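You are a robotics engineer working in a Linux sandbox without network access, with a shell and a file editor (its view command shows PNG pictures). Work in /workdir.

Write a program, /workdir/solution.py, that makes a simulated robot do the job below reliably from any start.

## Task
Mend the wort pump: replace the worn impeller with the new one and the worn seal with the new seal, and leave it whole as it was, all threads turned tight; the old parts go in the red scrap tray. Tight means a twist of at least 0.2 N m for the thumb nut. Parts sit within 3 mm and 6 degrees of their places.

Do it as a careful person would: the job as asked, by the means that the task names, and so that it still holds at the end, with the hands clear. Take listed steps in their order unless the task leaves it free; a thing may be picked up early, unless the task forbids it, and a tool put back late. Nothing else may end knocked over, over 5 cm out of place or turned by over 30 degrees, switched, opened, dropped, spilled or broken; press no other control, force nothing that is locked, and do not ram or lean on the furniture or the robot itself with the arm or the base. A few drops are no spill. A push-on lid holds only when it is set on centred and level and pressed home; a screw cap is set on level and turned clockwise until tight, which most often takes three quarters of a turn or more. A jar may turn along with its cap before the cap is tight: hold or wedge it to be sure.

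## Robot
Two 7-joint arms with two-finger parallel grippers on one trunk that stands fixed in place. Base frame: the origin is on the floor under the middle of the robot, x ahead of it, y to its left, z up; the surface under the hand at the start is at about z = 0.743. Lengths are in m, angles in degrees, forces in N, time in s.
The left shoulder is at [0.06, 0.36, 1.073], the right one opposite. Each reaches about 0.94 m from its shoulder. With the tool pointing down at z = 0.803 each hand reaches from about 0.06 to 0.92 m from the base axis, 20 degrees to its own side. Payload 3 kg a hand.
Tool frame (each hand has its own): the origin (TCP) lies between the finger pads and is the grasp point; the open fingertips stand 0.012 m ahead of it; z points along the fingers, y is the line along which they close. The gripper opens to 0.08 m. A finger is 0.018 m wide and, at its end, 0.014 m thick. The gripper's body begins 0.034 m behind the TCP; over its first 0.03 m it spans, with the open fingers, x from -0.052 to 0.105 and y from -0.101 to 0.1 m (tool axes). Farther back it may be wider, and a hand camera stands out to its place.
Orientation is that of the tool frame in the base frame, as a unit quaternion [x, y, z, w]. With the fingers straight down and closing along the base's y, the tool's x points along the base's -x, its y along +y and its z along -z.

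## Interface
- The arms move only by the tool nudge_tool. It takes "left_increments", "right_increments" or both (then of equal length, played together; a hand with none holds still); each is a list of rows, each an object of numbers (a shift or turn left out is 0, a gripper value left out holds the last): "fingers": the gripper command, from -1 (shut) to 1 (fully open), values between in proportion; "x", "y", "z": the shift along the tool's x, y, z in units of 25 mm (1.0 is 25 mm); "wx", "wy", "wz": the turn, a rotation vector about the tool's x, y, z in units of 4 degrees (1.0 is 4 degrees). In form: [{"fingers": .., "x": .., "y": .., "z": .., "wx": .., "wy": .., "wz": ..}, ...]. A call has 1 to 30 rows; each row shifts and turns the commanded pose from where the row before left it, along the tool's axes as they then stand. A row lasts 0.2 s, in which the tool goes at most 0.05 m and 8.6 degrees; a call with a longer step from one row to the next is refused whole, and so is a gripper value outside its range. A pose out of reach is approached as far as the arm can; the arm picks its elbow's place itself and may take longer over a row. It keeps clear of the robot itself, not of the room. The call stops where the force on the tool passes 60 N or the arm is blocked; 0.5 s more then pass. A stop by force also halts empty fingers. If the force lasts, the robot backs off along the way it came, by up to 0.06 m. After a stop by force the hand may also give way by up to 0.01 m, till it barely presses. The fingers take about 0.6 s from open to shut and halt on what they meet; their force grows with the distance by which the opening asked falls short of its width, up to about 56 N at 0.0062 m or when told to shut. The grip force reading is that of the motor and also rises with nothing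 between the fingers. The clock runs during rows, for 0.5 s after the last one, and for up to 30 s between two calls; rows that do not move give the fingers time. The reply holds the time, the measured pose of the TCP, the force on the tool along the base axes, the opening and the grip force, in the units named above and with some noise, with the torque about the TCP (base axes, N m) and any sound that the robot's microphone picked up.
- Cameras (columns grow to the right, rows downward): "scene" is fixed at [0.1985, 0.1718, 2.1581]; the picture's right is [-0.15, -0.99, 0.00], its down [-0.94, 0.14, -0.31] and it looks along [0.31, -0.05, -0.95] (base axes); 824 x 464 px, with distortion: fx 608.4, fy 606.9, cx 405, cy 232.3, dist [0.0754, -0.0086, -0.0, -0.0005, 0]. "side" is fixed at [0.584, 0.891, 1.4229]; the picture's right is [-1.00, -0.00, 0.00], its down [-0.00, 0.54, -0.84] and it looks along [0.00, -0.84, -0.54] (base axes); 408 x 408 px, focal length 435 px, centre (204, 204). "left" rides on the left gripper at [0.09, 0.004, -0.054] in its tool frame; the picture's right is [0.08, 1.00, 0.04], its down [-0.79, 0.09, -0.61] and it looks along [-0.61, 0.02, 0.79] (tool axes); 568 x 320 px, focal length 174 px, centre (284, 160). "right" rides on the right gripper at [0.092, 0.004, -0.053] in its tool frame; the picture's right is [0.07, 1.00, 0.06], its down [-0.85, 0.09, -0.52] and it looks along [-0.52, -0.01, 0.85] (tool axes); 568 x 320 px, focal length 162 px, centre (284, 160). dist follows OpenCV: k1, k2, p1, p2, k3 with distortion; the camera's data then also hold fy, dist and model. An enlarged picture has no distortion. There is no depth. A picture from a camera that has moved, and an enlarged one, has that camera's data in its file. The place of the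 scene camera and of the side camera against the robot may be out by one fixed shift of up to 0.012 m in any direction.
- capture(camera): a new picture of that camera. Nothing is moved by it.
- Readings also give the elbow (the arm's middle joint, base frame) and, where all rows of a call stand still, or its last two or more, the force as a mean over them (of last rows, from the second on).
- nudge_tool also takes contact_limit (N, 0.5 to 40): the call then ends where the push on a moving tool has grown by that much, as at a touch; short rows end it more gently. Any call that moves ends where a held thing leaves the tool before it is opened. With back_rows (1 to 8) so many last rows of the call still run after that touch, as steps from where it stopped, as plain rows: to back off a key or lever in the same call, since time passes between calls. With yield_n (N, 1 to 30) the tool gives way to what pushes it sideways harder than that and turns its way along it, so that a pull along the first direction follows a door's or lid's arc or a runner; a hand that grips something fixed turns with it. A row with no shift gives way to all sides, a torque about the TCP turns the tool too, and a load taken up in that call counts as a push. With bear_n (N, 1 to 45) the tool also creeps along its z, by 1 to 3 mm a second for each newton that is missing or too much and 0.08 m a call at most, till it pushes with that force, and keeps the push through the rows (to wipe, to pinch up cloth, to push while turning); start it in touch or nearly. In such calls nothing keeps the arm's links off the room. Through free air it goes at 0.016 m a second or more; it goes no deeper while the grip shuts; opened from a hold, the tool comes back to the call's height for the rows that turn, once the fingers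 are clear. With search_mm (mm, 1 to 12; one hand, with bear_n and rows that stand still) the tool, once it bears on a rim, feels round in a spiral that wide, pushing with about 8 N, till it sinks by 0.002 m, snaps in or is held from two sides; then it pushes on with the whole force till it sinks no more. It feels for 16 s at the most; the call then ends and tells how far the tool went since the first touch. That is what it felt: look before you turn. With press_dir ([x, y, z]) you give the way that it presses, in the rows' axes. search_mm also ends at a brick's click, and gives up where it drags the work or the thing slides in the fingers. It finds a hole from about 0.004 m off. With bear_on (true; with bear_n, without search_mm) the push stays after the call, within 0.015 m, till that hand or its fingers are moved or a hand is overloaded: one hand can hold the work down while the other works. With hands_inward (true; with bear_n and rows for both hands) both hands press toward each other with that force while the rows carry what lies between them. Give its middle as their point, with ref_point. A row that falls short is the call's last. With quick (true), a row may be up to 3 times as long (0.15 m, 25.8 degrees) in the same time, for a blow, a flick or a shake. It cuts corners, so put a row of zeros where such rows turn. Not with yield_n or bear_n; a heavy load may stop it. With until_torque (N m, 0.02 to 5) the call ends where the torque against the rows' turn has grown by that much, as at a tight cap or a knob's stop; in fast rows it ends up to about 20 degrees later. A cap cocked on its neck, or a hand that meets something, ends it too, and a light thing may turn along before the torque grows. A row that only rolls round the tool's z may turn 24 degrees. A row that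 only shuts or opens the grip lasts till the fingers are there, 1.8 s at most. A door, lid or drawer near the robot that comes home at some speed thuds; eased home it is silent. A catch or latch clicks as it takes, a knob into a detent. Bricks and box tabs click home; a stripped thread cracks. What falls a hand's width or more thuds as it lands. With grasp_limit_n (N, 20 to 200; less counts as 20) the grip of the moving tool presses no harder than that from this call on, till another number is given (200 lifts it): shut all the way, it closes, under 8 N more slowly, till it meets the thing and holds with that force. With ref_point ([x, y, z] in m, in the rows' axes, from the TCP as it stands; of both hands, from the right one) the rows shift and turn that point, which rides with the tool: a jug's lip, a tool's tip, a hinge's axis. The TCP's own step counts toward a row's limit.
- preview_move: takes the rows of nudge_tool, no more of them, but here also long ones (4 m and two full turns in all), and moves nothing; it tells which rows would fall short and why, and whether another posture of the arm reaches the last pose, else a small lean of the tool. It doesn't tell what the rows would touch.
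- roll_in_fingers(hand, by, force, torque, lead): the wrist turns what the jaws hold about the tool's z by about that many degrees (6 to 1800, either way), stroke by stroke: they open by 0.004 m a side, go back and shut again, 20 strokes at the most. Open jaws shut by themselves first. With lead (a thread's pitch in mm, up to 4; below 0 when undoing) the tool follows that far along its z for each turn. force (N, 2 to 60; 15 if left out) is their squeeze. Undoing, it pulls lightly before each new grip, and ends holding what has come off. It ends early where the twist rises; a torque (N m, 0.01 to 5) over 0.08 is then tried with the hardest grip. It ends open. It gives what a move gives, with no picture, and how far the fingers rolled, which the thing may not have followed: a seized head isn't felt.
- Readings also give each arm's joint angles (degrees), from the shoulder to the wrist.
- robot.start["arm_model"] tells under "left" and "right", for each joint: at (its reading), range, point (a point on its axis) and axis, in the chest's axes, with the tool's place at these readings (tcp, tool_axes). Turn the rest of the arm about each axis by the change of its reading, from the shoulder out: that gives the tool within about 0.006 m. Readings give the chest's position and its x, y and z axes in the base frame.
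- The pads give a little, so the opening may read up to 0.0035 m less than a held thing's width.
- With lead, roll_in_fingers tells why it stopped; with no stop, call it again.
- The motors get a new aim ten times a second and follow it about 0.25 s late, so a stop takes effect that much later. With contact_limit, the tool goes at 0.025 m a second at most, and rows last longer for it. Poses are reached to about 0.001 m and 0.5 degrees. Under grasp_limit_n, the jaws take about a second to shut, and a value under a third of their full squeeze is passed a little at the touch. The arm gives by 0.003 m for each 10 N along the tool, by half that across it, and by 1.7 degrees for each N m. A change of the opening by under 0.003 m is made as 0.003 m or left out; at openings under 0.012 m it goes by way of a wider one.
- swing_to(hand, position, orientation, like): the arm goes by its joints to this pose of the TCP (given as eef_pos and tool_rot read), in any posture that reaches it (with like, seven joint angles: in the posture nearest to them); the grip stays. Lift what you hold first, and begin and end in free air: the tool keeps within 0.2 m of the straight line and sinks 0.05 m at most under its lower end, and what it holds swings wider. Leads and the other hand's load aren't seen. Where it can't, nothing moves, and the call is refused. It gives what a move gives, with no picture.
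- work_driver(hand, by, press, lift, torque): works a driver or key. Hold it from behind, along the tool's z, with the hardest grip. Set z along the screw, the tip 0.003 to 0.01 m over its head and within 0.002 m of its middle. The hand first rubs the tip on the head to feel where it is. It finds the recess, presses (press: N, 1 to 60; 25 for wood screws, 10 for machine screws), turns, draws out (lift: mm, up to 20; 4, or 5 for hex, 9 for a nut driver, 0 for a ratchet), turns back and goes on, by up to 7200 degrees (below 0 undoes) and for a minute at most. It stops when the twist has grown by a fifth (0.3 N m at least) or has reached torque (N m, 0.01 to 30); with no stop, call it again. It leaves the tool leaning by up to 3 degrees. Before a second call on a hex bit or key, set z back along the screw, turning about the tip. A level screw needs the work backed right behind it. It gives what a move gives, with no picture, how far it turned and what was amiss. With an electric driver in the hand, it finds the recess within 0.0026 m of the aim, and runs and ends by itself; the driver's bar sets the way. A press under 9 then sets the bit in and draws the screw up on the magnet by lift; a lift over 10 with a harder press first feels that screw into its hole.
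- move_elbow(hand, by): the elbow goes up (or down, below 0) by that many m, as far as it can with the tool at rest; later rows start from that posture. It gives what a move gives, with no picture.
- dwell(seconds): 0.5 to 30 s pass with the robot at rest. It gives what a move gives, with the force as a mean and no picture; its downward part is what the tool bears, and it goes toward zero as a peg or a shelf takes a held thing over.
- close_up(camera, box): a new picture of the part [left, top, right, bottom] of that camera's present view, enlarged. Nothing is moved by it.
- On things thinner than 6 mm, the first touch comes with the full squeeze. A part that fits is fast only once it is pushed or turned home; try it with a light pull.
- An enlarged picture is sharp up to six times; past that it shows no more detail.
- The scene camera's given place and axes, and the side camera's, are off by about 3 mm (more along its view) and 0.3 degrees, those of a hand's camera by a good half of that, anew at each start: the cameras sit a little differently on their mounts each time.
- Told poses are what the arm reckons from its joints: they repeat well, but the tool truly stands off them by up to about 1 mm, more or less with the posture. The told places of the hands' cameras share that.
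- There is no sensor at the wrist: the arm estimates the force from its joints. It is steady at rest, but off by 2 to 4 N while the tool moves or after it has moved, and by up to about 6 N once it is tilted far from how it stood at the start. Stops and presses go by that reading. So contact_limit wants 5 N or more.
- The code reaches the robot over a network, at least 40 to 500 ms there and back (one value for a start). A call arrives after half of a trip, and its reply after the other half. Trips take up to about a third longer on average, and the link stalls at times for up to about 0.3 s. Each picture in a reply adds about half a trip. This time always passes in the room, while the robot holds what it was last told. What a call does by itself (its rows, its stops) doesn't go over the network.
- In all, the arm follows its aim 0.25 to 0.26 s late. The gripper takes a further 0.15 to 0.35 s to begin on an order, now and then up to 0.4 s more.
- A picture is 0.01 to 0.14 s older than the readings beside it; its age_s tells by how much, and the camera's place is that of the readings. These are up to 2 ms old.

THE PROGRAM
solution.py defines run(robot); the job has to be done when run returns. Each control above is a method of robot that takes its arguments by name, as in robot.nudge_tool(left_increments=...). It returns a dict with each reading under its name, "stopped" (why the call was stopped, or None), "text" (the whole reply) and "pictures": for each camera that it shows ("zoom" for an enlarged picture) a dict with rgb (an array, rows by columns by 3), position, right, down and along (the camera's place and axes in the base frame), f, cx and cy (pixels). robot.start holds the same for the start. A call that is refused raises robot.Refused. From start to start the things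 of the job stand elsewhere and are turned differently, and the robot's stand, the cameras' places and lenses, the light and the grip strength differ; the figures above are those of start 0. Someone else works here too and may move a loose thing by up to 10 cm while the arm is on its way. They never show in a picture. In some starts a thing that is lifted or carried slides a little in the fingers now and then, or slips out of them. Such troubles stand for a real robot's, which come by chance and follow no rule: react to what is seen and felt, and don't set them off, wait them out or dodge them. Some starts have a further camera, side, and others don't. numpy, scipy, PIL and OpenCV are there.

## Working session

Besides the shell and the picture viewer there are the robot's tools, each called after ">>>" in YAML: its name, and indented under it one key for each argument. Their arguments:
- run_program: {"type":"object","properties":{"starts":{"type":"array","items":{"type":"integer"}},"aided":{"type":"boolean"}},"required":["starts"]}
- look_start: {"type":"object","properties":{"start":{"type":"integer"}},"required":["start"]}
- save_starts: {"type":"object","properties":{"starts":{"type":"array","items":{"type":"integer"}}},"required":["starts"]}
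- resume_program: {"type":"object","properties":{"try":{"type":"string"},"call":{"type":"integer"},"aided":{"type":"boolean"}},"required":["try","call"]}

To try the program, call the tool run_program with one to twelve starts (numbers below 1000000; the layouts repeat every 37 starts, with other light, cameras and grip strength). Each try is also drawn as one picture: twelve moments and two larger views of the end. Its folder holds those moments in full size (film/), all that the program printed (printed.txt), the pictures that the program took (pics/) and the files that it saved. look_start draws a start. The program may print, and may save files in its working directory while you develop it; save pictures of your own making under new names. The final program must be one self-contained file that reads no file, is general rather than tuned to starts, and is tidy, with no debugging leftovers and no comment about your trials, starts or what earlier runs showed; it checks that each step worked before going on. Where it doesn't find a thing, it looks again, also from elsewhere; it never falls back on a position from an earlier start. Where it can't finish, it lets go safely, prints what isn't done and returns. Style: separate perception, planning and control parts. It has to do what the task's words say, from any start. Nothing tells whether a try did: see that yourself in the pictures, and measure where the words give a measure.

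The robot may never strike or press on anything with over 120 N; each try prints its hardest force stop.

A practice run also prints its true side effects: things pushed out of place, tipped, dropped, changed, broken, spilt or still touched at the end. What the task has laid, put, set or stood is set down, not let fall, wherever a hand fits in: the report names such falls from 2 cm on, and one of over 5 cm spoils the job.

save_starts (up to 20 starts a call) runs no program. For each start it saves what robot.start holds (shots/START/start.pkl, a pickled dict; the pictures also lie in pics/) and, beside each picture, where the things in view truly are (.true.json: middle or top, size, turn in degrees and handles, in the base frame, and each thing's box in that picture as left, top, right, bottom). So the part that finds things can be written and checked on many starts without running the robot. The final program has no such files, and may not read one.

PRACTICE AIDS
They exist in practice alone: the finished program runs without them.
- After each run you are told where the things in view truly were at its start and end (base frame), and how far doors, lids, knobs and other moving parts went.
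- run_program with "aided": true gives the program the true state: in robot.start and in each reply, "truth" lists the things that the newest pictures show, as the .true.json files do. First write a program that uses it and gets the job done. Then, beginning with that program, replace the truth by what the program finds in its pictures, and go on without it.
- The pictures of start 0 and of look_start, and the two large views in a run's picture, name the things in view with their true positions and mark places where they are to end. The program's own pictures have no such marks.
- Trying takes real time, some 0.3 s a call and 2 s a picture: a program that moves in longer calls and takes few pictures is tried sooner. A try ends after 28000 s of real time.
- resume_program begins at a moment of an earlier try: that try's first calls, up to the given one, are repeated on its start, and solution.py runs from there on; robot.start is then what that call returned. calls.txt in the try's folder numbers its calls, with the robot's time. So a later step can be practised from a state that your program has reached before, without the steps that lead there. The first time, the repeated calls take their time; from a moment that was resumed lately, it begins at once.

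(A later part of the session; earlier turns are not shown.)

```bash
cd /workdir && ls && wc -l src/*.py && cat src/1_head.py src/2a_view.py
```

```text
__pycache__
dev
pics
runs
shots
solution.py
src
start0
view
  164 src/1_head.py
  191 src/2a_view.py
  294 src/2b_parts.py
  342 src/3_plan.py
  234 src/4_control.py
  356 src/5_handling.py
  397 src/6_job.py
 1978 total
"""Mend the wort pump: new impeller and seal in, worn ones in the scrap tray, cover back on and nuts tight.

After the model of the work come four parts: perception (pictures to places), planning (places to hand poses),
control (hand poses to robot calls) and the job, which strings them together and checks each step.
Lengths are in m and angles in degrees, in the robot's base frame.
"""
from collections import namedtuple
from functools import cached_property
from itertools import permutations, product

import cv2
import numpy as np
from scipy import ndimage
from scipy.optimize import least_squares
from scipy.spatial.transform import Rotation

# ======================================================================================================
# Model
# ======================================================================================================

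# The pump at scale 1; the scale is measured. *_Z are heights over the table.
PLATE_R, PLATE_Z, FLANGE_R, FLANGE_Z = 0.09, 0.012, 0.063, 0.1295
SEAT_Z, SPIGOT_R, SPIGOT_Z, PIN_Z = 0.1343, 0.0247, 0.143, 0.156
STUD_CIRCLE, STUD_ANGLES, STUD_Z = 0.05145, np.array([180, 65, -65]), 0.160
BETWEEN_STUDS = np.array([22, 32, 43, 90, 137, 148, 158])
IMPELLER_Z, COVER_Z, INLET_R, BORE_R = 0.157, 0.2058, 0.0115, 0.0083
NUT_SEATED_Z, NUT_ENTERED_Z, PITCH = 0.1886, 0.195, 0.001

# Each kind of part at scale 1: its size, how wide it is between the fingers and how far below its top it is taken.
Kind = namedtuple('Kind', 'radius height foot_radius grip_width grip_depth')
NUT = Kind(0.0136, 0.0412, 0.0075, 0.026, 0.002)
COVER = Kind(0.073, 0.0665, 0.030, 0.023, 0.0152)
IMPELLER = Kind(0.0226, 0.0433, 0.0161, 0.044, -0.001)
SEAL = Kind(0.030, 0.005, 0.030, 0.005, -0.0078)
# The tilts in which each kind comes to rest: upright, on its side and on its head.
TILTS = {NUT: (0, 77.5, 180), IMPELLER: (0, 77.5, 180), COVER: (0,), SEAL: (0,)}

# The surroundings, which do not scale.
ROUGH_TABLE_Z = 0.743
WORK_MIDDLE, WORK_REACH = (0.68, 0.0), (0.48, 0.85)       # the part of the room ahead that is looked at
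REST_H, TRAY_FLOOR, TRAY_H = 0.016, 0.004, 0.033

FINGERTIP = 0.012      # how far the fingertips stand ahead of the TCP
SIDES = ('left', 'right')
UP = np.array([0.0, 0.0, 1.0])

# A hand pose: the TCP, the turn about the vertical and the lean about the fingers' closing line.
Pose = namedtuple('Pose', 'pos yaw lean')
# Where a part belongs on the pump: the middle of its top and its yaw.
Seat = namedtuple('Seat', 'top yaw')
# The scrap tray: the middle of its floor, the heading of its long side and its size.
Tray = namedtuple('Tray', 'middle yaw length width')


class Trouble(Exception):
    """A step did not work."""


class Refusal(Trouble):
    """The robot refused a call."""


class Missing(Trouble):
    """A part was looked for everywhere in vain."""


class Pump:
    """The fixed body of the pump: the foot of its axis, its scale and the heading of the cover's outlet."""

    def __init__(self, foot, scale, outlet):
        self.foot, self.scale, self.outlet = foot, scale, outlet

    def axis(self, height):
        return self.foot + height * self.scale * UP

    def studs(self, height):
        return self.axis(height) + STUD_CIRCLE * self.scale * heading(self.outlet + STUD_ANGLES)

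    def carries(self, part):
        return bool(apart(part.top, self.foot) < FLANGE_R * self.scale and part.top[2] > self.axis(FLANGE_Z)[2])

    def between_studs(self, angle):
        """The nearest direction to this one in which fingers on either side of the axis clear the studs."""
        return angle + min(wrap(self.outlet + BETWEEN_STUDS - angle, 180), key=abs)


class Part:
    """A loose part as last known: the middle of its top, and its own axes, of which the last points up when it stands."""

    def __init__(self, name, kind, scale, seat=None, fitted=False):
        self.name, self.kind, self.scale = name, kind, scale
        self.radius, self.height, self.foot_radius, self.grip_width, self.grip_depth = (scale * size for size in kind)
        self.seat = seat
        self.top, self.axes = (seat.top, about_z(seat.yaw)) if seat else (None, np.eye(3))
        self.fitted = fitted        # whether it is on the pump
        self.felt = fitted          # whether its place is known better than one picture can tell
        self.lost = False           # whether it has to be searched for

    foot = property(lambda self: self.top - self.height * self.axes[:, 2])
    middle = property(lambda self: (self.top + self.foot) / 2)
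    yaw = property(lambda self: bearing(self.axes[:, 0]))
    tilt = property(lambda self: np.degrees(np.arccos(np.clip(self.axes[2, 2], -1, 1))))

    def rise(self, tilt):
        """How high the middle of its top is over its lowest point, at this tilt."""
        tilt = np.radians(tilt)
        return max(self.height * np.cos(tilt) + self.foot_radius * np.sin(tilt), self.radius * np.sin(tilt))


def heading(angle):
    """Level unit vectors at these angles from the x axis."""
    angle = np.radians(angle)
    return np.stack([np.cos(angle), np.sin(angle), np.zeros_like(angle)], axis=-1)


def bearing(vector):
    return float(np.degrees(np.arctan2(vector[1], vector[0])))


def wrap(angle, period=360):
    return (angle + period / 2) % period - period / 2


def unit(vectors):
    return vectors / np.linalg.norm(vectors, axis=-1, keepdims=True)


def at(point, z):
    """The point at height z over or under this one."""
    return np.array([point[0], point[1], z])


def apart(a, b):
    """Level distance."""
    return np.linalg.norm(np.asarray(a)[..., :2] - np.asarray(b)[..., :2], axis=-1)


def about_z(angle):
    return np.column_stack([heading(float(angle)), heading(angle + 90.0), UP])


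def about(axis, angle):
    return Rotation.from_rotvec(angle * axis, degrees=True).as_matrix()


def tool_axes(pose):
    return Rotation.from_euler('ZY', [pose.yaw, -pose.lean], degrees=True).as_matrix() @ np.diag([-1.0, 1.0, -1.0])


def shifted(pose, by):
    return pose._replace(pos=pose.pos + by)


def raised(pose, by):
    return shifted(pose, by * UP)


def line(start, end, step, turn):
    """Evenly spaced poses after start, up to end, no more than step and turn apart."""
    count = max(np.linalg.norm(end.pos - start.pos) / step, np.hypot(end.yaw - start.yaw, end.lean - start.lean) / turn)
    shares = np.linspace(0, 1, int(np.ceil(max(count, 1))) + 1)[1:]
    return [Pose(*(a + (b - a) * share for a, b in zip(start, end))) for share in shares]


# ======================================================================================================
# Perception
# ======================================================================================================

# Weights on log red, green and blue: in these tones the wanted things stand out dark.
GREY, RED, NOT_BLUE = np.array([0.35, 0.45, 0.2]), np.array([0.7, 0.3, 0.0]), np.array([1.0, 0.0, -1.0])
# Brightness and, stressed, the two colour differences: for edges that may show in any of them.
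ANY_TONE = np.array([GREY, [1.5, -1.5, 0], [0.6, 0.6, -1.2]]).T


class View:
    """A picture with its camera's geometry. hand is the TCP, tool axes and opening of the hand that took it."""

    def __init__(self, picture, error=0.0, hand=None):
        self.rgb = np.asarray(picture['rgb'], np.float32)
        self.place = np.asarray(picture['position']) + error
        self.axes = np.array([picture['right'], picture['down'], picture['along']])
        self.focal = np.array([picture['f'], picture.get('fy', picture['f'])])
        self.centre = np.array([picture['cx'], picture['cy']]) - 0.5
        self.dist = np.array(picture.get('dist', np.zeros(5)), float)
        self.hand = hand

    def depth(self, points):
        return (points - self.place) @ self.axes[2]

    def pixel_size(self, point):
        return max(self.depth(point), 0.02) / self.focal[0]

    def pixels(self, points):
        local = (points - self.place) @ self.axes.T
        flat = local[..., :2] / np.maximum(local[..., 2:], 1e-3)
        if self.dist.any():
            k1, k2, p1, p2, k3 = self.dist
            r2 = np.minimum((flat * flat).sum(axis=-1, keepdims=True), 1.5)
            flat = flat * (1 + k1 * r2 + k2 * r2 ** 2 + k3 * r2 ** 3 + 2 * flat @ [[p2], [p1]]) + r2 * [p2, p1]
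        return flat * self.focal + self.centre

    def at_height(self, point, z):
        """Where the line of sight through the point has this height."""
        return self.place + (point - self.place) * (z - self.place[2]) / (point[2] - self.place[2])

    @cached_property
    def tones(self):
        """Log colours: their differences do not depend on the light."""
        return np.log(cv2.GaussianBlur(self.rgb, (0, 0), 0.9) + 12)

    @cached_property
    def slopes(self):
        smooth, level = (cv2.GaussianBlur(self.rgb, (0, 0), blur) for blur in (0.9, 4))
        return [np.gradient(smooth, axis=axis) / (level + 20) for axis in (1, 0)]

    @cached_property
    def clear(self):
        """1 where the picture is not covered by the hand's own fingers or palm."""
        mask = np.ones(self.rgb.shape[:2], np.float32)
        if self.hand:
            pos, axes, opening = self.hand
            blocks = [[(x, y, -0.034) for x in (-0.2, 0.022) for y in (-0.11, 0.11)]]
            for outline in (((0, 0.012), (0.015, 0.012), (0, -0.007), (0.016, -0.007)),
                            ((0.002, -0.007), (0.016, -0.007), (0.012, -0.034), (0.033, -0.034))):
                blocks += [[(x, sign * (opening / 2 + y), z) for x in (-0.01, 0.01) for y, z in outline]
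                           for sign in (-1, 1)]
            for block in blocks:
                corners = self.pixels(pos + np.array(block) @ axes.T)
                cv2.fillConvexPoly(mask, cv2.convexHull(np.round(corners).astype(np.int32)), 0)
        return cv2.erode(mask, np.ones((5, 5), np.uint8), borderValue=0)

    def shows(self, points):
        return sample(self.clear, self.pixels(points)) > 0.5


def sample(image, pixels):
    """The image's values at these pixel coordinates."""
    grid = np.atleast_2d(pixels).astype(np.float32)
    values = cv2.remap(image, grid.reshape(-1, *grid.shape[-2:]), None, cv2.INTER_LINEAR, borderMode=cv2.BORDER_REPLICATE)
    return values.reshape(pixels.shape[:-1] + image.shape[2:])


def level_grid(middle, reach, step):
    """Points on a level square, or with two reaches an oblong, round the middle."""
    x, y = (np.arange(-half, half + step / 2, step) for half in np.broadcast_to(reach, 2))
    return middle + np.stack(np.broadcast_arrays(x[:, None], y, 0.0), axis=-1)


# ---- Edges. Each has a point, a direction along the edge and one toward its lighter side (zero if not known).

def arc(radius, z, lighter=0, start=0, span=360, middle=0.0):
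    """A level arc; lighter is 1 if the outside is the lighter, -1 if the inside is."""
    count = int(max(np.radians(span) * radius / 0.0015, span / 15, 1))
    angles = start + span * (np.arange(count) + 0.5) / count
    return np.stack([middle + radius * heading(angles) + z * UP, heading(angles + 90), lighter * heading(angles)], axis=1)


def straight(a, b, lighter=(0, 0, 0), step=0.0015):
    a, b = np.array(a, float), np.array(b, float)
    count = int(max(np.linalg.norm(b - a) / step, 1))
    points = a + (b - a) * ((np.arange(count) + 0.5) / count)[:, None]
    return np.stack(np.broadcast_arrays(points, unit(b - a), np.array(lighter, float)), axis=1)


def cylinder(radius, top, bottom, eye, lighter=0):
    """The outline of an upright cylinder as seen from the eye."""
    toward, half = bearing(eye), np.degrees(np.arccos(min(radius / np.hypot(*eye[:2]), 0.99)))
    near, far = (toward - half, 2 * half), (toward + half, 360 - 2 * half)
    sides = [straight(radius * out + top * UP, radius * out + bottom * UP, lighter * out)
             for out in heading(toward + np.array([-half, half]))]
    return np.vstack([arc(radius, top, lighter, *(far if eye[2] > top else near)),
                      arc(radius, bottom, lighter, *(near if eye[2] > bottom else far))] + sides)


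def unhidden(edges, eye, radius, heights):
    """The edges that are not behind level discs of this radius at these heights."""
    for z in heights:
        share = (z - edges[:, 0, 2]) / (eye[2] - edges[:, 0, 2])
        crossing = edges[:, 0] + share[:, None] * (eye - edges[:, 0])
        edges = edges[(share < 1e-6) | (share > 1) | (apart(crossing, (0, 0)) > radius + 0.001)]
    return edges


def carried(edges, pos, axes):
    """Edges given in a frame, in the base frame."""
    return edges @ axes.T + np.array([pos, np.zeros(3), np.zeros(3)])


def contrast(view, outline, tone, pos, axes, shifts):
    """How well an outline, roughly placed, shows at each of these shifts; 1 at best."""
    edges = carried(outline((view.place - pos) @ axes), pos, axes)
    edges = edges[::max(len(edges) // max(40, 20000 // len(shifts)), 1)]
    across = unit(np.cross(edges[:, 1], edges[:, 0] - view.place)) * max(0.0011, view.pixel_size(pos))
    side = np.sign((across * edges[:, 2]).sum(axis=1))
    one, other = (view.pixels(edges[:, 0] + sign * across + shifts[:, None]) for sign in (1, -1))
    step = sample(view.tones, one) - sample(view.tones, other)
    step = np.where(side, side * (step @ tone), np.linalg.norm(step @ ANY_TONE, axis=-1) - 0.1)
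    return (np.tanh(step / 0.2) * sample(view.clear, one)).mean(axis=1)


def match_edges(view, edges, tone, reach):
    """The best edge in the picture within reach (pixels) of each: its pixel, normal, weight and distance."""
    pixel = view.pixels(edges[:, 0])
    along, lighter = (view.pixels(edges[:, 0] + 1e-4 * edges[:, i]) - pixel for i in (1, 2))
    normal = unit(along[:, ::-1] * [1, -1] + 1e-12)
    side = np.sign((lighter * normal).sum(axis=1))[:, None]
    offsets = np.arange(-reach - 0.5, reach + 0.6, 0.25)
    probes = pixel[:, None] + offsets[:, None] * normal[:, None]
    slope = sum(sample(view.slopes[i], probes) * normal[:, i, None, None] for i in (0, 1))
    strength = np.where(side, side * (slope @ tone), np.linalg.norm(slope @ ANY_TONE, axis=-1))
    peaks = (strength[:, 1:-1] >= strength[:, 2:]) & (strength[:, 1:-1] > strength[:, :-2])
    merit = peaks * strength[:, 1:-1] * (1 - 0.5 * (offsets[1:-1] / reach) ** 2)
    distance = offsets[1:-1][merit.argmax(axis=1)]
    weight = np.clip((merit.max(axis=1) - 0.008) / 0.025, 0, 1) * view.shows(edges[:, 0])
    return pixel + distance[:, None] * normal, normal, weight, np.abs(distance)


def fit_frame(views, outline, tone, pos, axes, spread, reach, basis=np.eye(3)):
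    """Move a frame so that its edges lie on those in the pictures.

    outline(eye) gives the edges seen from that place, both in the frame. spread is how far the frame may be off:
    three shifts and three turns, along the basis. Returns the frame and the share of its edges that was found.
    """
    spread = np.concatenate([spread[:3], np.radians(spread[3:])])
    change = np.zeros(6)

    def frame(change):
        shift, turn = (change * spread).reshape(2, 3) @ basis.T
        return pos + shift, Rotation.from_rotvec(turn).as_matrix() @ axes

    def matches(reach):
        here, turned = frame(change)
        for view in views:
            edges = outline((view.place - here) @ turned)
            reach_px = max(reach / view.pixel_size(here), 2)
            yield (view, edges[:, 0], reach_px) + match_edges(view, carried(edges, here, turned), tone, reach_px)

    def misfit(change, found):
        here, turned = frame(change)
        errors = [0.3 * change]
        for view, points, reach_px, pixel, normal, weight, _ in found:
            off = ((view.pixels(here + points @ turned.T) - pixel) * normal).sum(axis=1) / (0.3 * reach_px)
            errors.append(np.sign(off) * np.sqrt(weight * np.log1p(off * off)))
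        return np.concatenate(errors)

    for step_reach in np.geomspace(reach, 0.0006, 5):
        change = least_squares(misfit, change, args=(list(matches(step_reach)),), method='lm', xtol=1e-4).x
    here, turned = frame(change)
    found = seen = 0
    for view, points, _, _, _, weight, distance in matches(0.002):
        found += (weight * (distance < max(0.0005 / view.pixel_size(here), 1.3))).sum()
        seen += max(view.shows(here + points @ turned.T).sum(), 0.7 * len(points))
    return here, turned, found / seen
```

```bash
cd /workdir && cat src/2b_parts.py
```

```text
# ---- Outlines of the parts at scale 1, from the middle of their tops: the round edges and those that show the yaw.

def knob_edges(eye):
    """Seen from low down, the far edge is that of the knob's smaller top face."""
    edges = cylinder(0.0138, -0.002, -0.0137, eye, 1)
    if abs(eye[2]) > np.hypot(*eye[:2]):
        return edges
    return np.vstack([edges[edges[:, 0, 2] < -0.0021], arc(0.0122, 0, 1, bearing(eye) + 110, 140)])


def nut_edges(eye):
    return [knob_edges(eye), unhidden(cylinder(0.0075, -0.018, -0.0412, eye), eye, 0.0138, (-0.002, -0.0137))], []


def cover_edges(eye):
    hole = STUD_CIRCLE * heading(0.0)
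    lug = np.vstack([arc(0.0032, -0.058, middle=hole), arc(0.0092, -0.058, 0, -120, 240, hole)]
                    + [straight((0.031, y, -0.058), (0.045, y, -0.058)) for y in (-0.008, 0.008)])
    flank = 0.008 * unit(np.cross(heading(0.0), eye + 0.0465 * UP))
    limbs = np.vstack([carried(lug, np.zeros(3), about_z(angle)) for angle in STUD_ANGLES]
                      + [straight(side + (0.032, 0, -0.0465), side + (0.07, 0, -0.0465)) for side in (flank, -flank)])
    body, limbs = (unhidden(edges, eye, INLET_R, np.linspace(0, -0.035, 8))
                   for edges in (arc(0.0302, -0.0357), unhidden(limbs, eye, 0.03, np.linspace(-0.0357, -0.06, 6))))
    return [arc(BORE_R, 0, 1), body[::2]], [limbs]


def impeller_edges(eye):
    spine = np.array([(0.0065, 0, 0), (0.0115, 0.0006, 0), (0.0165, 0.0036, 0), (0.0202, 0.0092, 0)]) @ about_z(23)
    vane = np.vstack([straight(a + 0.0011 * out, b + 0.0011 * out, -out) for a, b in zip(spine, spine[1:])
                      for out in heading(bearing(b - a) + np.array([-90, 90]))])
    shank = unhidden(cylinder(0.0161, -0.0115, -0.0402, eye), eye, 0.0226, (-0.01, -0.0115))
    return ([arc(0.0032, 0.003, 1), arc(0.0065, 0.003, -1), cylinder(0.0226, -0.01, -0.0115, eye)[::2], shank[::2]],
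            [carried(vane, np.zeros(3), about_z(angle)) for angle in range(0, 360, 60)])


def seal_edges(eye):
    return [cylinder(0.030, -0.0007, -0.0043, eye, 1), arc(0.0252, -0.0007, -1, bearing(eye) - 85, 170),
            arc(0.0252, -0.0043, -1, bearing(eye) + 95, 170)], []


def finger_edges(opening):
    """Where the black pads meet the light fingers, in the tool frame."""
    seams = [((0.0111, 0.008, -0.004), (0.0106, 0.0081, 0.009)), ((0.0079, 0.0067, -0.0071), (-0.0061, 0.0067, -0.0071))]
    return np.vstack([straight(*[(x, 0.0003 + sign * (opening / 2 + y), z) for x, y, z in seam], (0, sign, 0), 0.0007)
                      for seam in seams for sign in (-1, 1)])


EDGES = {NUT: nut_edges, COVER: cover_edges, IMPELLER: impeller_edges, SEAL: seal_edges}
YAWS = {NUT: [0], COVER: np.arange(0, 360, 2), IMPELLER: np.arange(0, 60, 4), SEAL: [0]}

Sighting = namedtuple('Sighting', 'top axes support')


def scaled(outline, scale):
    return lambda eye: outline(eye / scale) * np.array([[scale], [1], [1]])


def outline_of(part, round_only=False):
    """In the pump, the impeller's shank is out of sight."""
    def outline(eye):
        round_edges, others = EDGES[part.kind](eye)
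        edges = np.vstack(round_edges + ([] if round_only else others))
        return edges[edges[:, 0, 2] > -0.0116] if part.kind is IMPELLER and part.fitted else edges
    return scaled(outline, part.scale)


def tone_of(part):
    return NOT_BLUE if part.name == 'new seal' else RED


def box_of_shifts(reaches, step):
    ticks = [step * np.arange(-round(reach / step), round(reach / step) + 1) for reach in reaches]
    return np.stack(np.meshgrid(*ticks), axis=-1).reshape(-1, 3)


def distinct_best(scores, points, count, spacing):
    """The indices of the highest scores whose points lie apart."""
    chosen = []
    for index in np.argsort(scores)[::-1]:
        if np.all(np.linalg.norm(points[chosen] - points[index], axis=1) >= spacing):
            chosen.append(index)
        if len(chosen) == count:
            break
    return chosen


def find_part(view, part, stances, shifts, spread, basis=np.eye(3), any_yaw=True):
    """Sightings of the part from among these stances (top, axes), each tried at these shifts; the best first.

    Worn vanes still tell the yaw, but are not in shape enough for the fine fit.
    """
    rough, whole, fine = (outline_of(part, round_only) for round_only in (any_yaw, False, part.name == 'worn impeller'))
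    tone = tone_of(part)
    guesses = []
    for top, axes in stances:
        scores = contrast(view, rough, tone, top, axes, shifts)
        guesses += [(scores[i], top + shifts[i], axes) for i in distinct_best(scores, shifts, 2, 0.005)]
    sightings = []
    keys = np.array([[*top, *0.03 * axes[:, 2]] for _, top, axes in guesses])
    for _, top, axes in (guesses[i] for i in distinct_best([guess[0] for guess in guesses], keys, 4, 0.005)):
        if any_yaw:
            nudges = box_of_shifts((0.001, 0.001, 0), 0.001)
            axes = max((axes @ about_z(yaw) for yaw in YAWS[part.kind]),
                       key=lambda turned: contrast(view, whole, tone, top, turned, nudges).max())
        sightings.append(Sighting(*fit_frame([view], fine, tone, top, axes, spread, 0.002, basis)))
    return sorted(sightings, key=lambda sighting: -sighting.support)


def find_resting(view, part, tilt, place, reach):
    """Sightings of the part at rest with this tilt on the level surface through this place, within reach of it."""
    tile = min(reach, max(0.03, view.depth(place) / 20))
    middles = place + part.rise(tilt) * UP + box_of_shifts((reach - tile / 2, reach - tile / 2, 0), 2 * tile)
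    middles = [middle for middle in middles if view.shows(middle + box_of_shifts((tile, tile, 0), tile)).any()]
    slants = [about(way, tilt) for way in heading(np.arange(0, 360, 10 if tilt % 180 else 360))]
    stances = [(middle + at(axes[:, 2], 0) * part.height / 2, axes) for middle, axes in product(middles, slants)]
    return find_part(view, part, stances, box_of_shifts((tile, tile, 0), 0.0015), (0.003, 0.003, 0, 0, 0, 3))


def find_ring(view, part, top, floors):
    """Sightings of a seal near this point. If it lies level about as high as one of the floors, it is taken to be on that."""
    slants = [np.eye(3)] + [about(way, tilt) for way in heading(np.arange(0, 360, 30)) for tilt in (12, 24)]
    sightings = find_part(view, part, [(top, axes) for axes in slants], box_of_shifts((0.024, 0.024, 0.009), 0.003),
                          (0.004, 0.004, 0.004, 10, 10, 0), any_yaw=False)
    for index, (top, axes, support) in enumerate(sightings):
        z = min(floors + part.height, key=lambda z: abs(z - top[2]))
        if abs(z - top[2]) < 0.005 and axes[2, 2] > 0.997:
            sightings[index] = Sighting(view.at_height(top, z), np.eye(3), support)
    return sightings


def find_held(view, part, top, axes):
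    """Sightings of a part between the fingers, where it may have slid or swung from this place."""
    pos, tool, _ = view.hand
    swings = [about(tool[:, 1], angle) for angle in range(-30, 31, 6)]
    spread = (0.003, 0.003, 0.003, 8, 8, 0) if part.kind is SEAL else (0.003, 0.0003, 0.003, 0, 5, 2)
    return find_part(view, part, [(pos + swing @ (top - pos), swing @ axes) for swing in swings],
                     box_of_shifts((0.009, 0, 0.009), 0.001) @ tool.T, spread, tool, any_yaw=False)


def camera_error(view):
    """How far a hand's camera truly sits from its told place, in tool axes, judged by the open fingers; or None."""
    pos, axes, opening = view.hand
    view.hand = None
    shifts = box_of_shifts((0.007,) * 3, 0.001)
    shift = shifts[contrast(view, lambda eye: finger_edges(opening), GREY, pos, axes, shifts).argmax()]
    seen, _, support = fit_frame([view], lambda eye: finger_edges(opening), GREY, pos + shift, axes,
                                 (0.005, 0.005, 0.005, 0, 0, 0), 0.0015)
    return (pos - seen) @ axes if support > 0.75 else None


# ---- The pump, the tray and the table.

def pump_from(knobs):
    """The pump whose studs lie nearest to these three knobs, the knobs in the studs' order, and the misfit."""
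    studs = (STUD_CIRCLE * heading(STUD_ANGLES)) @ [1, 1j, 0]
    fits = []
    for order in permutations(knobs):
        places = np.array(order) @ [1, 1j, 0]
        turn, middle = np.polyfit(studs, places, 1)
        foot = np.array([middle.real, middle.imag, np.mean(order, axis=0)[2] - NUT_SEATED_Z * abs(turn)])
        fits.append((Pump(foot, abs(turn), np.angle(turn, deg=True)), order, np.abs(middle + turn * studs - places).max()))
    return min(fits, key=lambda fit: fit[2])


def head_outline(pump):
    """The knobs and the inlet of the closed pump, from the top of the inlet."""
    def outline(eye):
        knobs = STUD_CIRCLE * heading(STUD_ANGLES) + (NUT_SEATED_Z - COVER_Z) * UP
        return np.vstack([arc(BORE_R, 0, 1)] + [carried(knob_edges(eye - knob), knob, np.eye(3)) for knob in knobs])
    return scaled(outline, pump.scale)


def pump_candidates(view):
    """Pumps that three dark knobs round a dark bore suggest, the likeliest first."""
    step = 0.002
    grid = level_grid(at(WORK_MIDDLE, ROUGH_TABLE_Z + NUT_SEATED_Z - 0.007), WORK_REACH, step)
    slope = np.array(np.gradient(sample(view.tones @ RED, view.pixels(grid)))) * view.shows(grid)
    slope /= np.hypot(*slope) + 0.04

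    def roundness(radius):
        return sum(np.roll(way[0] * slope[0] + way[1] * slope[1], -np.round(radius / step * way[:2]).astype(int), (0, 1))
                   for way in heading(np.arange(0, 360, 15))) / 24

    knob, bore, places = roundness(NUT.radius), roundness(BORE_R).ravel(), grid.reshape(-1, 3)
    scales, outlets = (values.ravel() for values in np.meshgrid(np.arange(0.86, 1.15, 0.02), np.arange(-180, 180, 1.5)))
    studs = STUD_CIRCLE * scales[:, None, None] * heading(outlets[:, None] + STUD_ANGLES)
    found = []
    for index in distinct_best(bore, places, 60, 0.01):
        inlet = view.at_height(places[index], ROUGH_TABLE_Z + COVER_Z)
        scores = sample(knob, (inlet + studs - grid[0, 0])[..., 1::-1] / step)
        scores = scores.sum(axis=1) + scores.min(axis=1) + bore[index]
        best = scores.argmax()
        found.append((scores[best], Pump(inlet - COVER_Z * scales[best] * UP, scales[best], outlets[best])))
    return [pump for _, pump in sorted(found, key=lambda entry: -entry[0])[:3]]


def measure_pump(views, pump, reach, depth):
    """The pump and the tops of its nuts, from a guess that may be off by reach, and by depth in height; or None."""
    def fit(outline, guess, reach):
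        shifts = box_of_shifts((reach, reach, min(reach, depth)), 0.002)
        scores = sum(contrast(view, outline, RED, guess, np.eye(3), shifts) for view in views)
        spread = (0.003, 0.003, depth, 0, 0, 0)
        return Sighting(*fit_frame(views, outline, RED, guess + shifts[scores.argmax()], np.eye(3), spread, 0.002))

    knobs = pump.studs(NUT_SEATED_Z)
    for step_reach in (reach, 0.004):
        seen = [fit(scaled(knob_edges, pump.scale), knob, step_reach) for knob in knobs]
        pump, knobs, misfit = pump_from([sighting.top for sighting in seen])
    inlet = fit(outline_of(Part('cover', COVER, pump.scale), True), pump.axis(COVER_Z), 0.002)
    if misfit > 0.0015 or np.mean([sighting.support for sighting in seen + [inlet]]) < 0.45:
        return None
    return Pump(at(pump.foot, inlet.top[2] - COVER_Z * pump.scale), pump.scale, pump.outlet), list(knobs)


def fixed_camera_error(view, rough, pump):
    """How far the camera that saw the rough pump in this view sits from its told place."""
    seen, _, _ = fit_frame([view], head_outline(pump), RED, rough.axis(COVER_Z), about_z(pump.outlet),
                           (0.005, 0.005, 0.005, 0, 0, 1), 0.003)
    return pump.axis(COVER_Z) - seen


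def hues(view, pump):
    """The picture's two colour differences, red to green and green to blue, less those of the table round the pump."""
    tones = cv2.GaussianBlur(view.tones, (0, 0), 0.7)
    hue = tones[..., :2] - tones[..., 1:]
    around = level_grid(pump.foot - [0.1, 0, 0], (0.18, 0.45), 0.01)
    return hue - np.median(sample(hue, view.pixels(around))[view.shows(around)], axis=0)


def red_columns(view, pump, grid):
    """For points on the table: how red the picture is both there and at the height of the tray's rim, and if it shows them."""
    redness, shown = hues(view, pump)[..., 0], view.shows(grid) & view.shows(grid + TRAY_H * UP)
    return shown * np.minimum(*(sample(redness, view.pixels(grid + z * UP)) for z in (0.003, TRAY_H))), shown


def find_tray(view, pump, step=0.003):
    """The red tray, or None."""
    grid = level_grid(at(WORK_MIDDLE, pump.foot[2]), WORK_REACH, step)
    redness, _ = red_columns(view, pump, grid)
    level = ndimage.minimum_filter(redness, 12).max()
    blobs, count = ndimage.label(ndimage.binary_opening(redness > max(0.55 * level, 0.15), np.ones((3, 3))))
    if not count:
        return None
    red = blobs == np.bincount(blobs[blobs > 0]).argmax()
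    middle, sides, yaw = cv2.minAreaRect(grid[red][:, :2].astype(np.float32))
    if not (0.08 < min(sides) and max(sides) < 0.25 and red.sum() * step ** 2 > 0.8 * sides[0] * sides[1]):
        return None
    return Tray(at(middle, pump.foot[2] + TRAY_FLOOR), yaw + 90 * (sides[1] > sides[0]), max(sides), min(sides))


def find_tray_again(view, pump, tray, step=0.003):
    """The tray near its known place, or None. It may be partly hidden."""
    grid, patch = level_grid(at(tray.middle, pump.foot[2]), 0.24, step), level_grid(np.zeros(3), 0.15, step)
    redness, shown = red_columns(view, pump, grid)
    votes, fits = (np.clip((redness - np.median(redness[shown])) / 0.15 - 0.8, -0.5, 1) * shown).astype(np.float32), []
    for yaw in tray.yaw + np.arange(-90, 90, 3):
        beyond = (np.abs(patch @ about_z(yaw))[..., :2] - [tray.length / 2, tray.width / 2]).max(axis=-1)
        shape = np.where(beyond < 0, 1, -1 * (beyond < 0.02)) / (beyond < 0).sum()
        scores = cv2.filter2D(votes, -1, shape, borderType=cv2.BORDER_CONSTANT)
        scores -= 0.3 * apart(grid, tray.middle) + 0.001 * abs(yaw - tray.yaw)
        fits.append((scores.max(), yaw, grid.reshape(-1, 3)[scores.argmax()]))
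    score, yaw, middle = max(fits, key=lambda fit: fit[0])
    return tray._replace(middle=middle + TRAY_FLOOR * UP, yaw=yaw) if score > 0.35 else None


def map_table(views, pump, known):
    """Places well inside the table's edges, and posts (x, y, top, radius) for whatever stands on it besides the known.

    Space is empty where any camera sees the table's wood through it.
    """
    step, heights = 0.015, np.arange(0, 0.3, 0.015)
    grid = level_grid(at(WORK_MIDDLE, pump.foot[2]), WORK_REACH, step)
    space = grid[:, :, None] + heights[:, None] * UP
    empty = np.zeros(space.shape[:3], bool)
    for view in views:
        hue = hues(view, pump)
        wood = (np.abs(hue[..., 0]) < 0.11) & (hue.sum(axis=-1) > -0.15) & (view.tones[..., 0] > np.log(50))
        empty |= view.shows(space) & (sample(ndimage.uniform_filter(wood.astype(np.float32), 4), view.pixels(space)) > 0.9)
    patches, _ = ndimage.label(ndimage.binary_opening(empty[:, :, 0]))
    bare = patches == np.bincount(patches[patches > 0]).argmax()
    table = cv2.fillConvexPoly(np.zeros(bare.shape, np.uint8), cv2.convexHull(np.argwhere(bare.T).astype(np.int32)), 1)
    inside = ndimage.distance_transform_edt(np.pad(table, 1))[1:-1, 1:-1] * step
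    tops = np.where(empty.any(axis=2), heights[empty.argmax(axis=2)], heights[-1])
    tops = np.minimum(tops, 0.07 + 3 * step * ndimage.distance_transform_edt(tops > 0))
    standing = ndimage.binary_opening((tops > 0) & (inside > 0.02), np.ones((2, 2)))
    hidden = np.zeros(bare.shape, bool)
    for *top, radius in known:
        shade = np.linspace(top, views[0].at_height(np.array(top), pump.foot[2]), 5)
        hidden |= apart(grid[:, :, None], shade).min(axis=2) < radius + 0.025
    standing &= ~hidden
    posts = np.column_stack([grid[standing] + tops[standing, None] * UP, np.full(standing.sum(), 0.6 * step)])
    return grid[bare & (inside > 0.11)], posts
```

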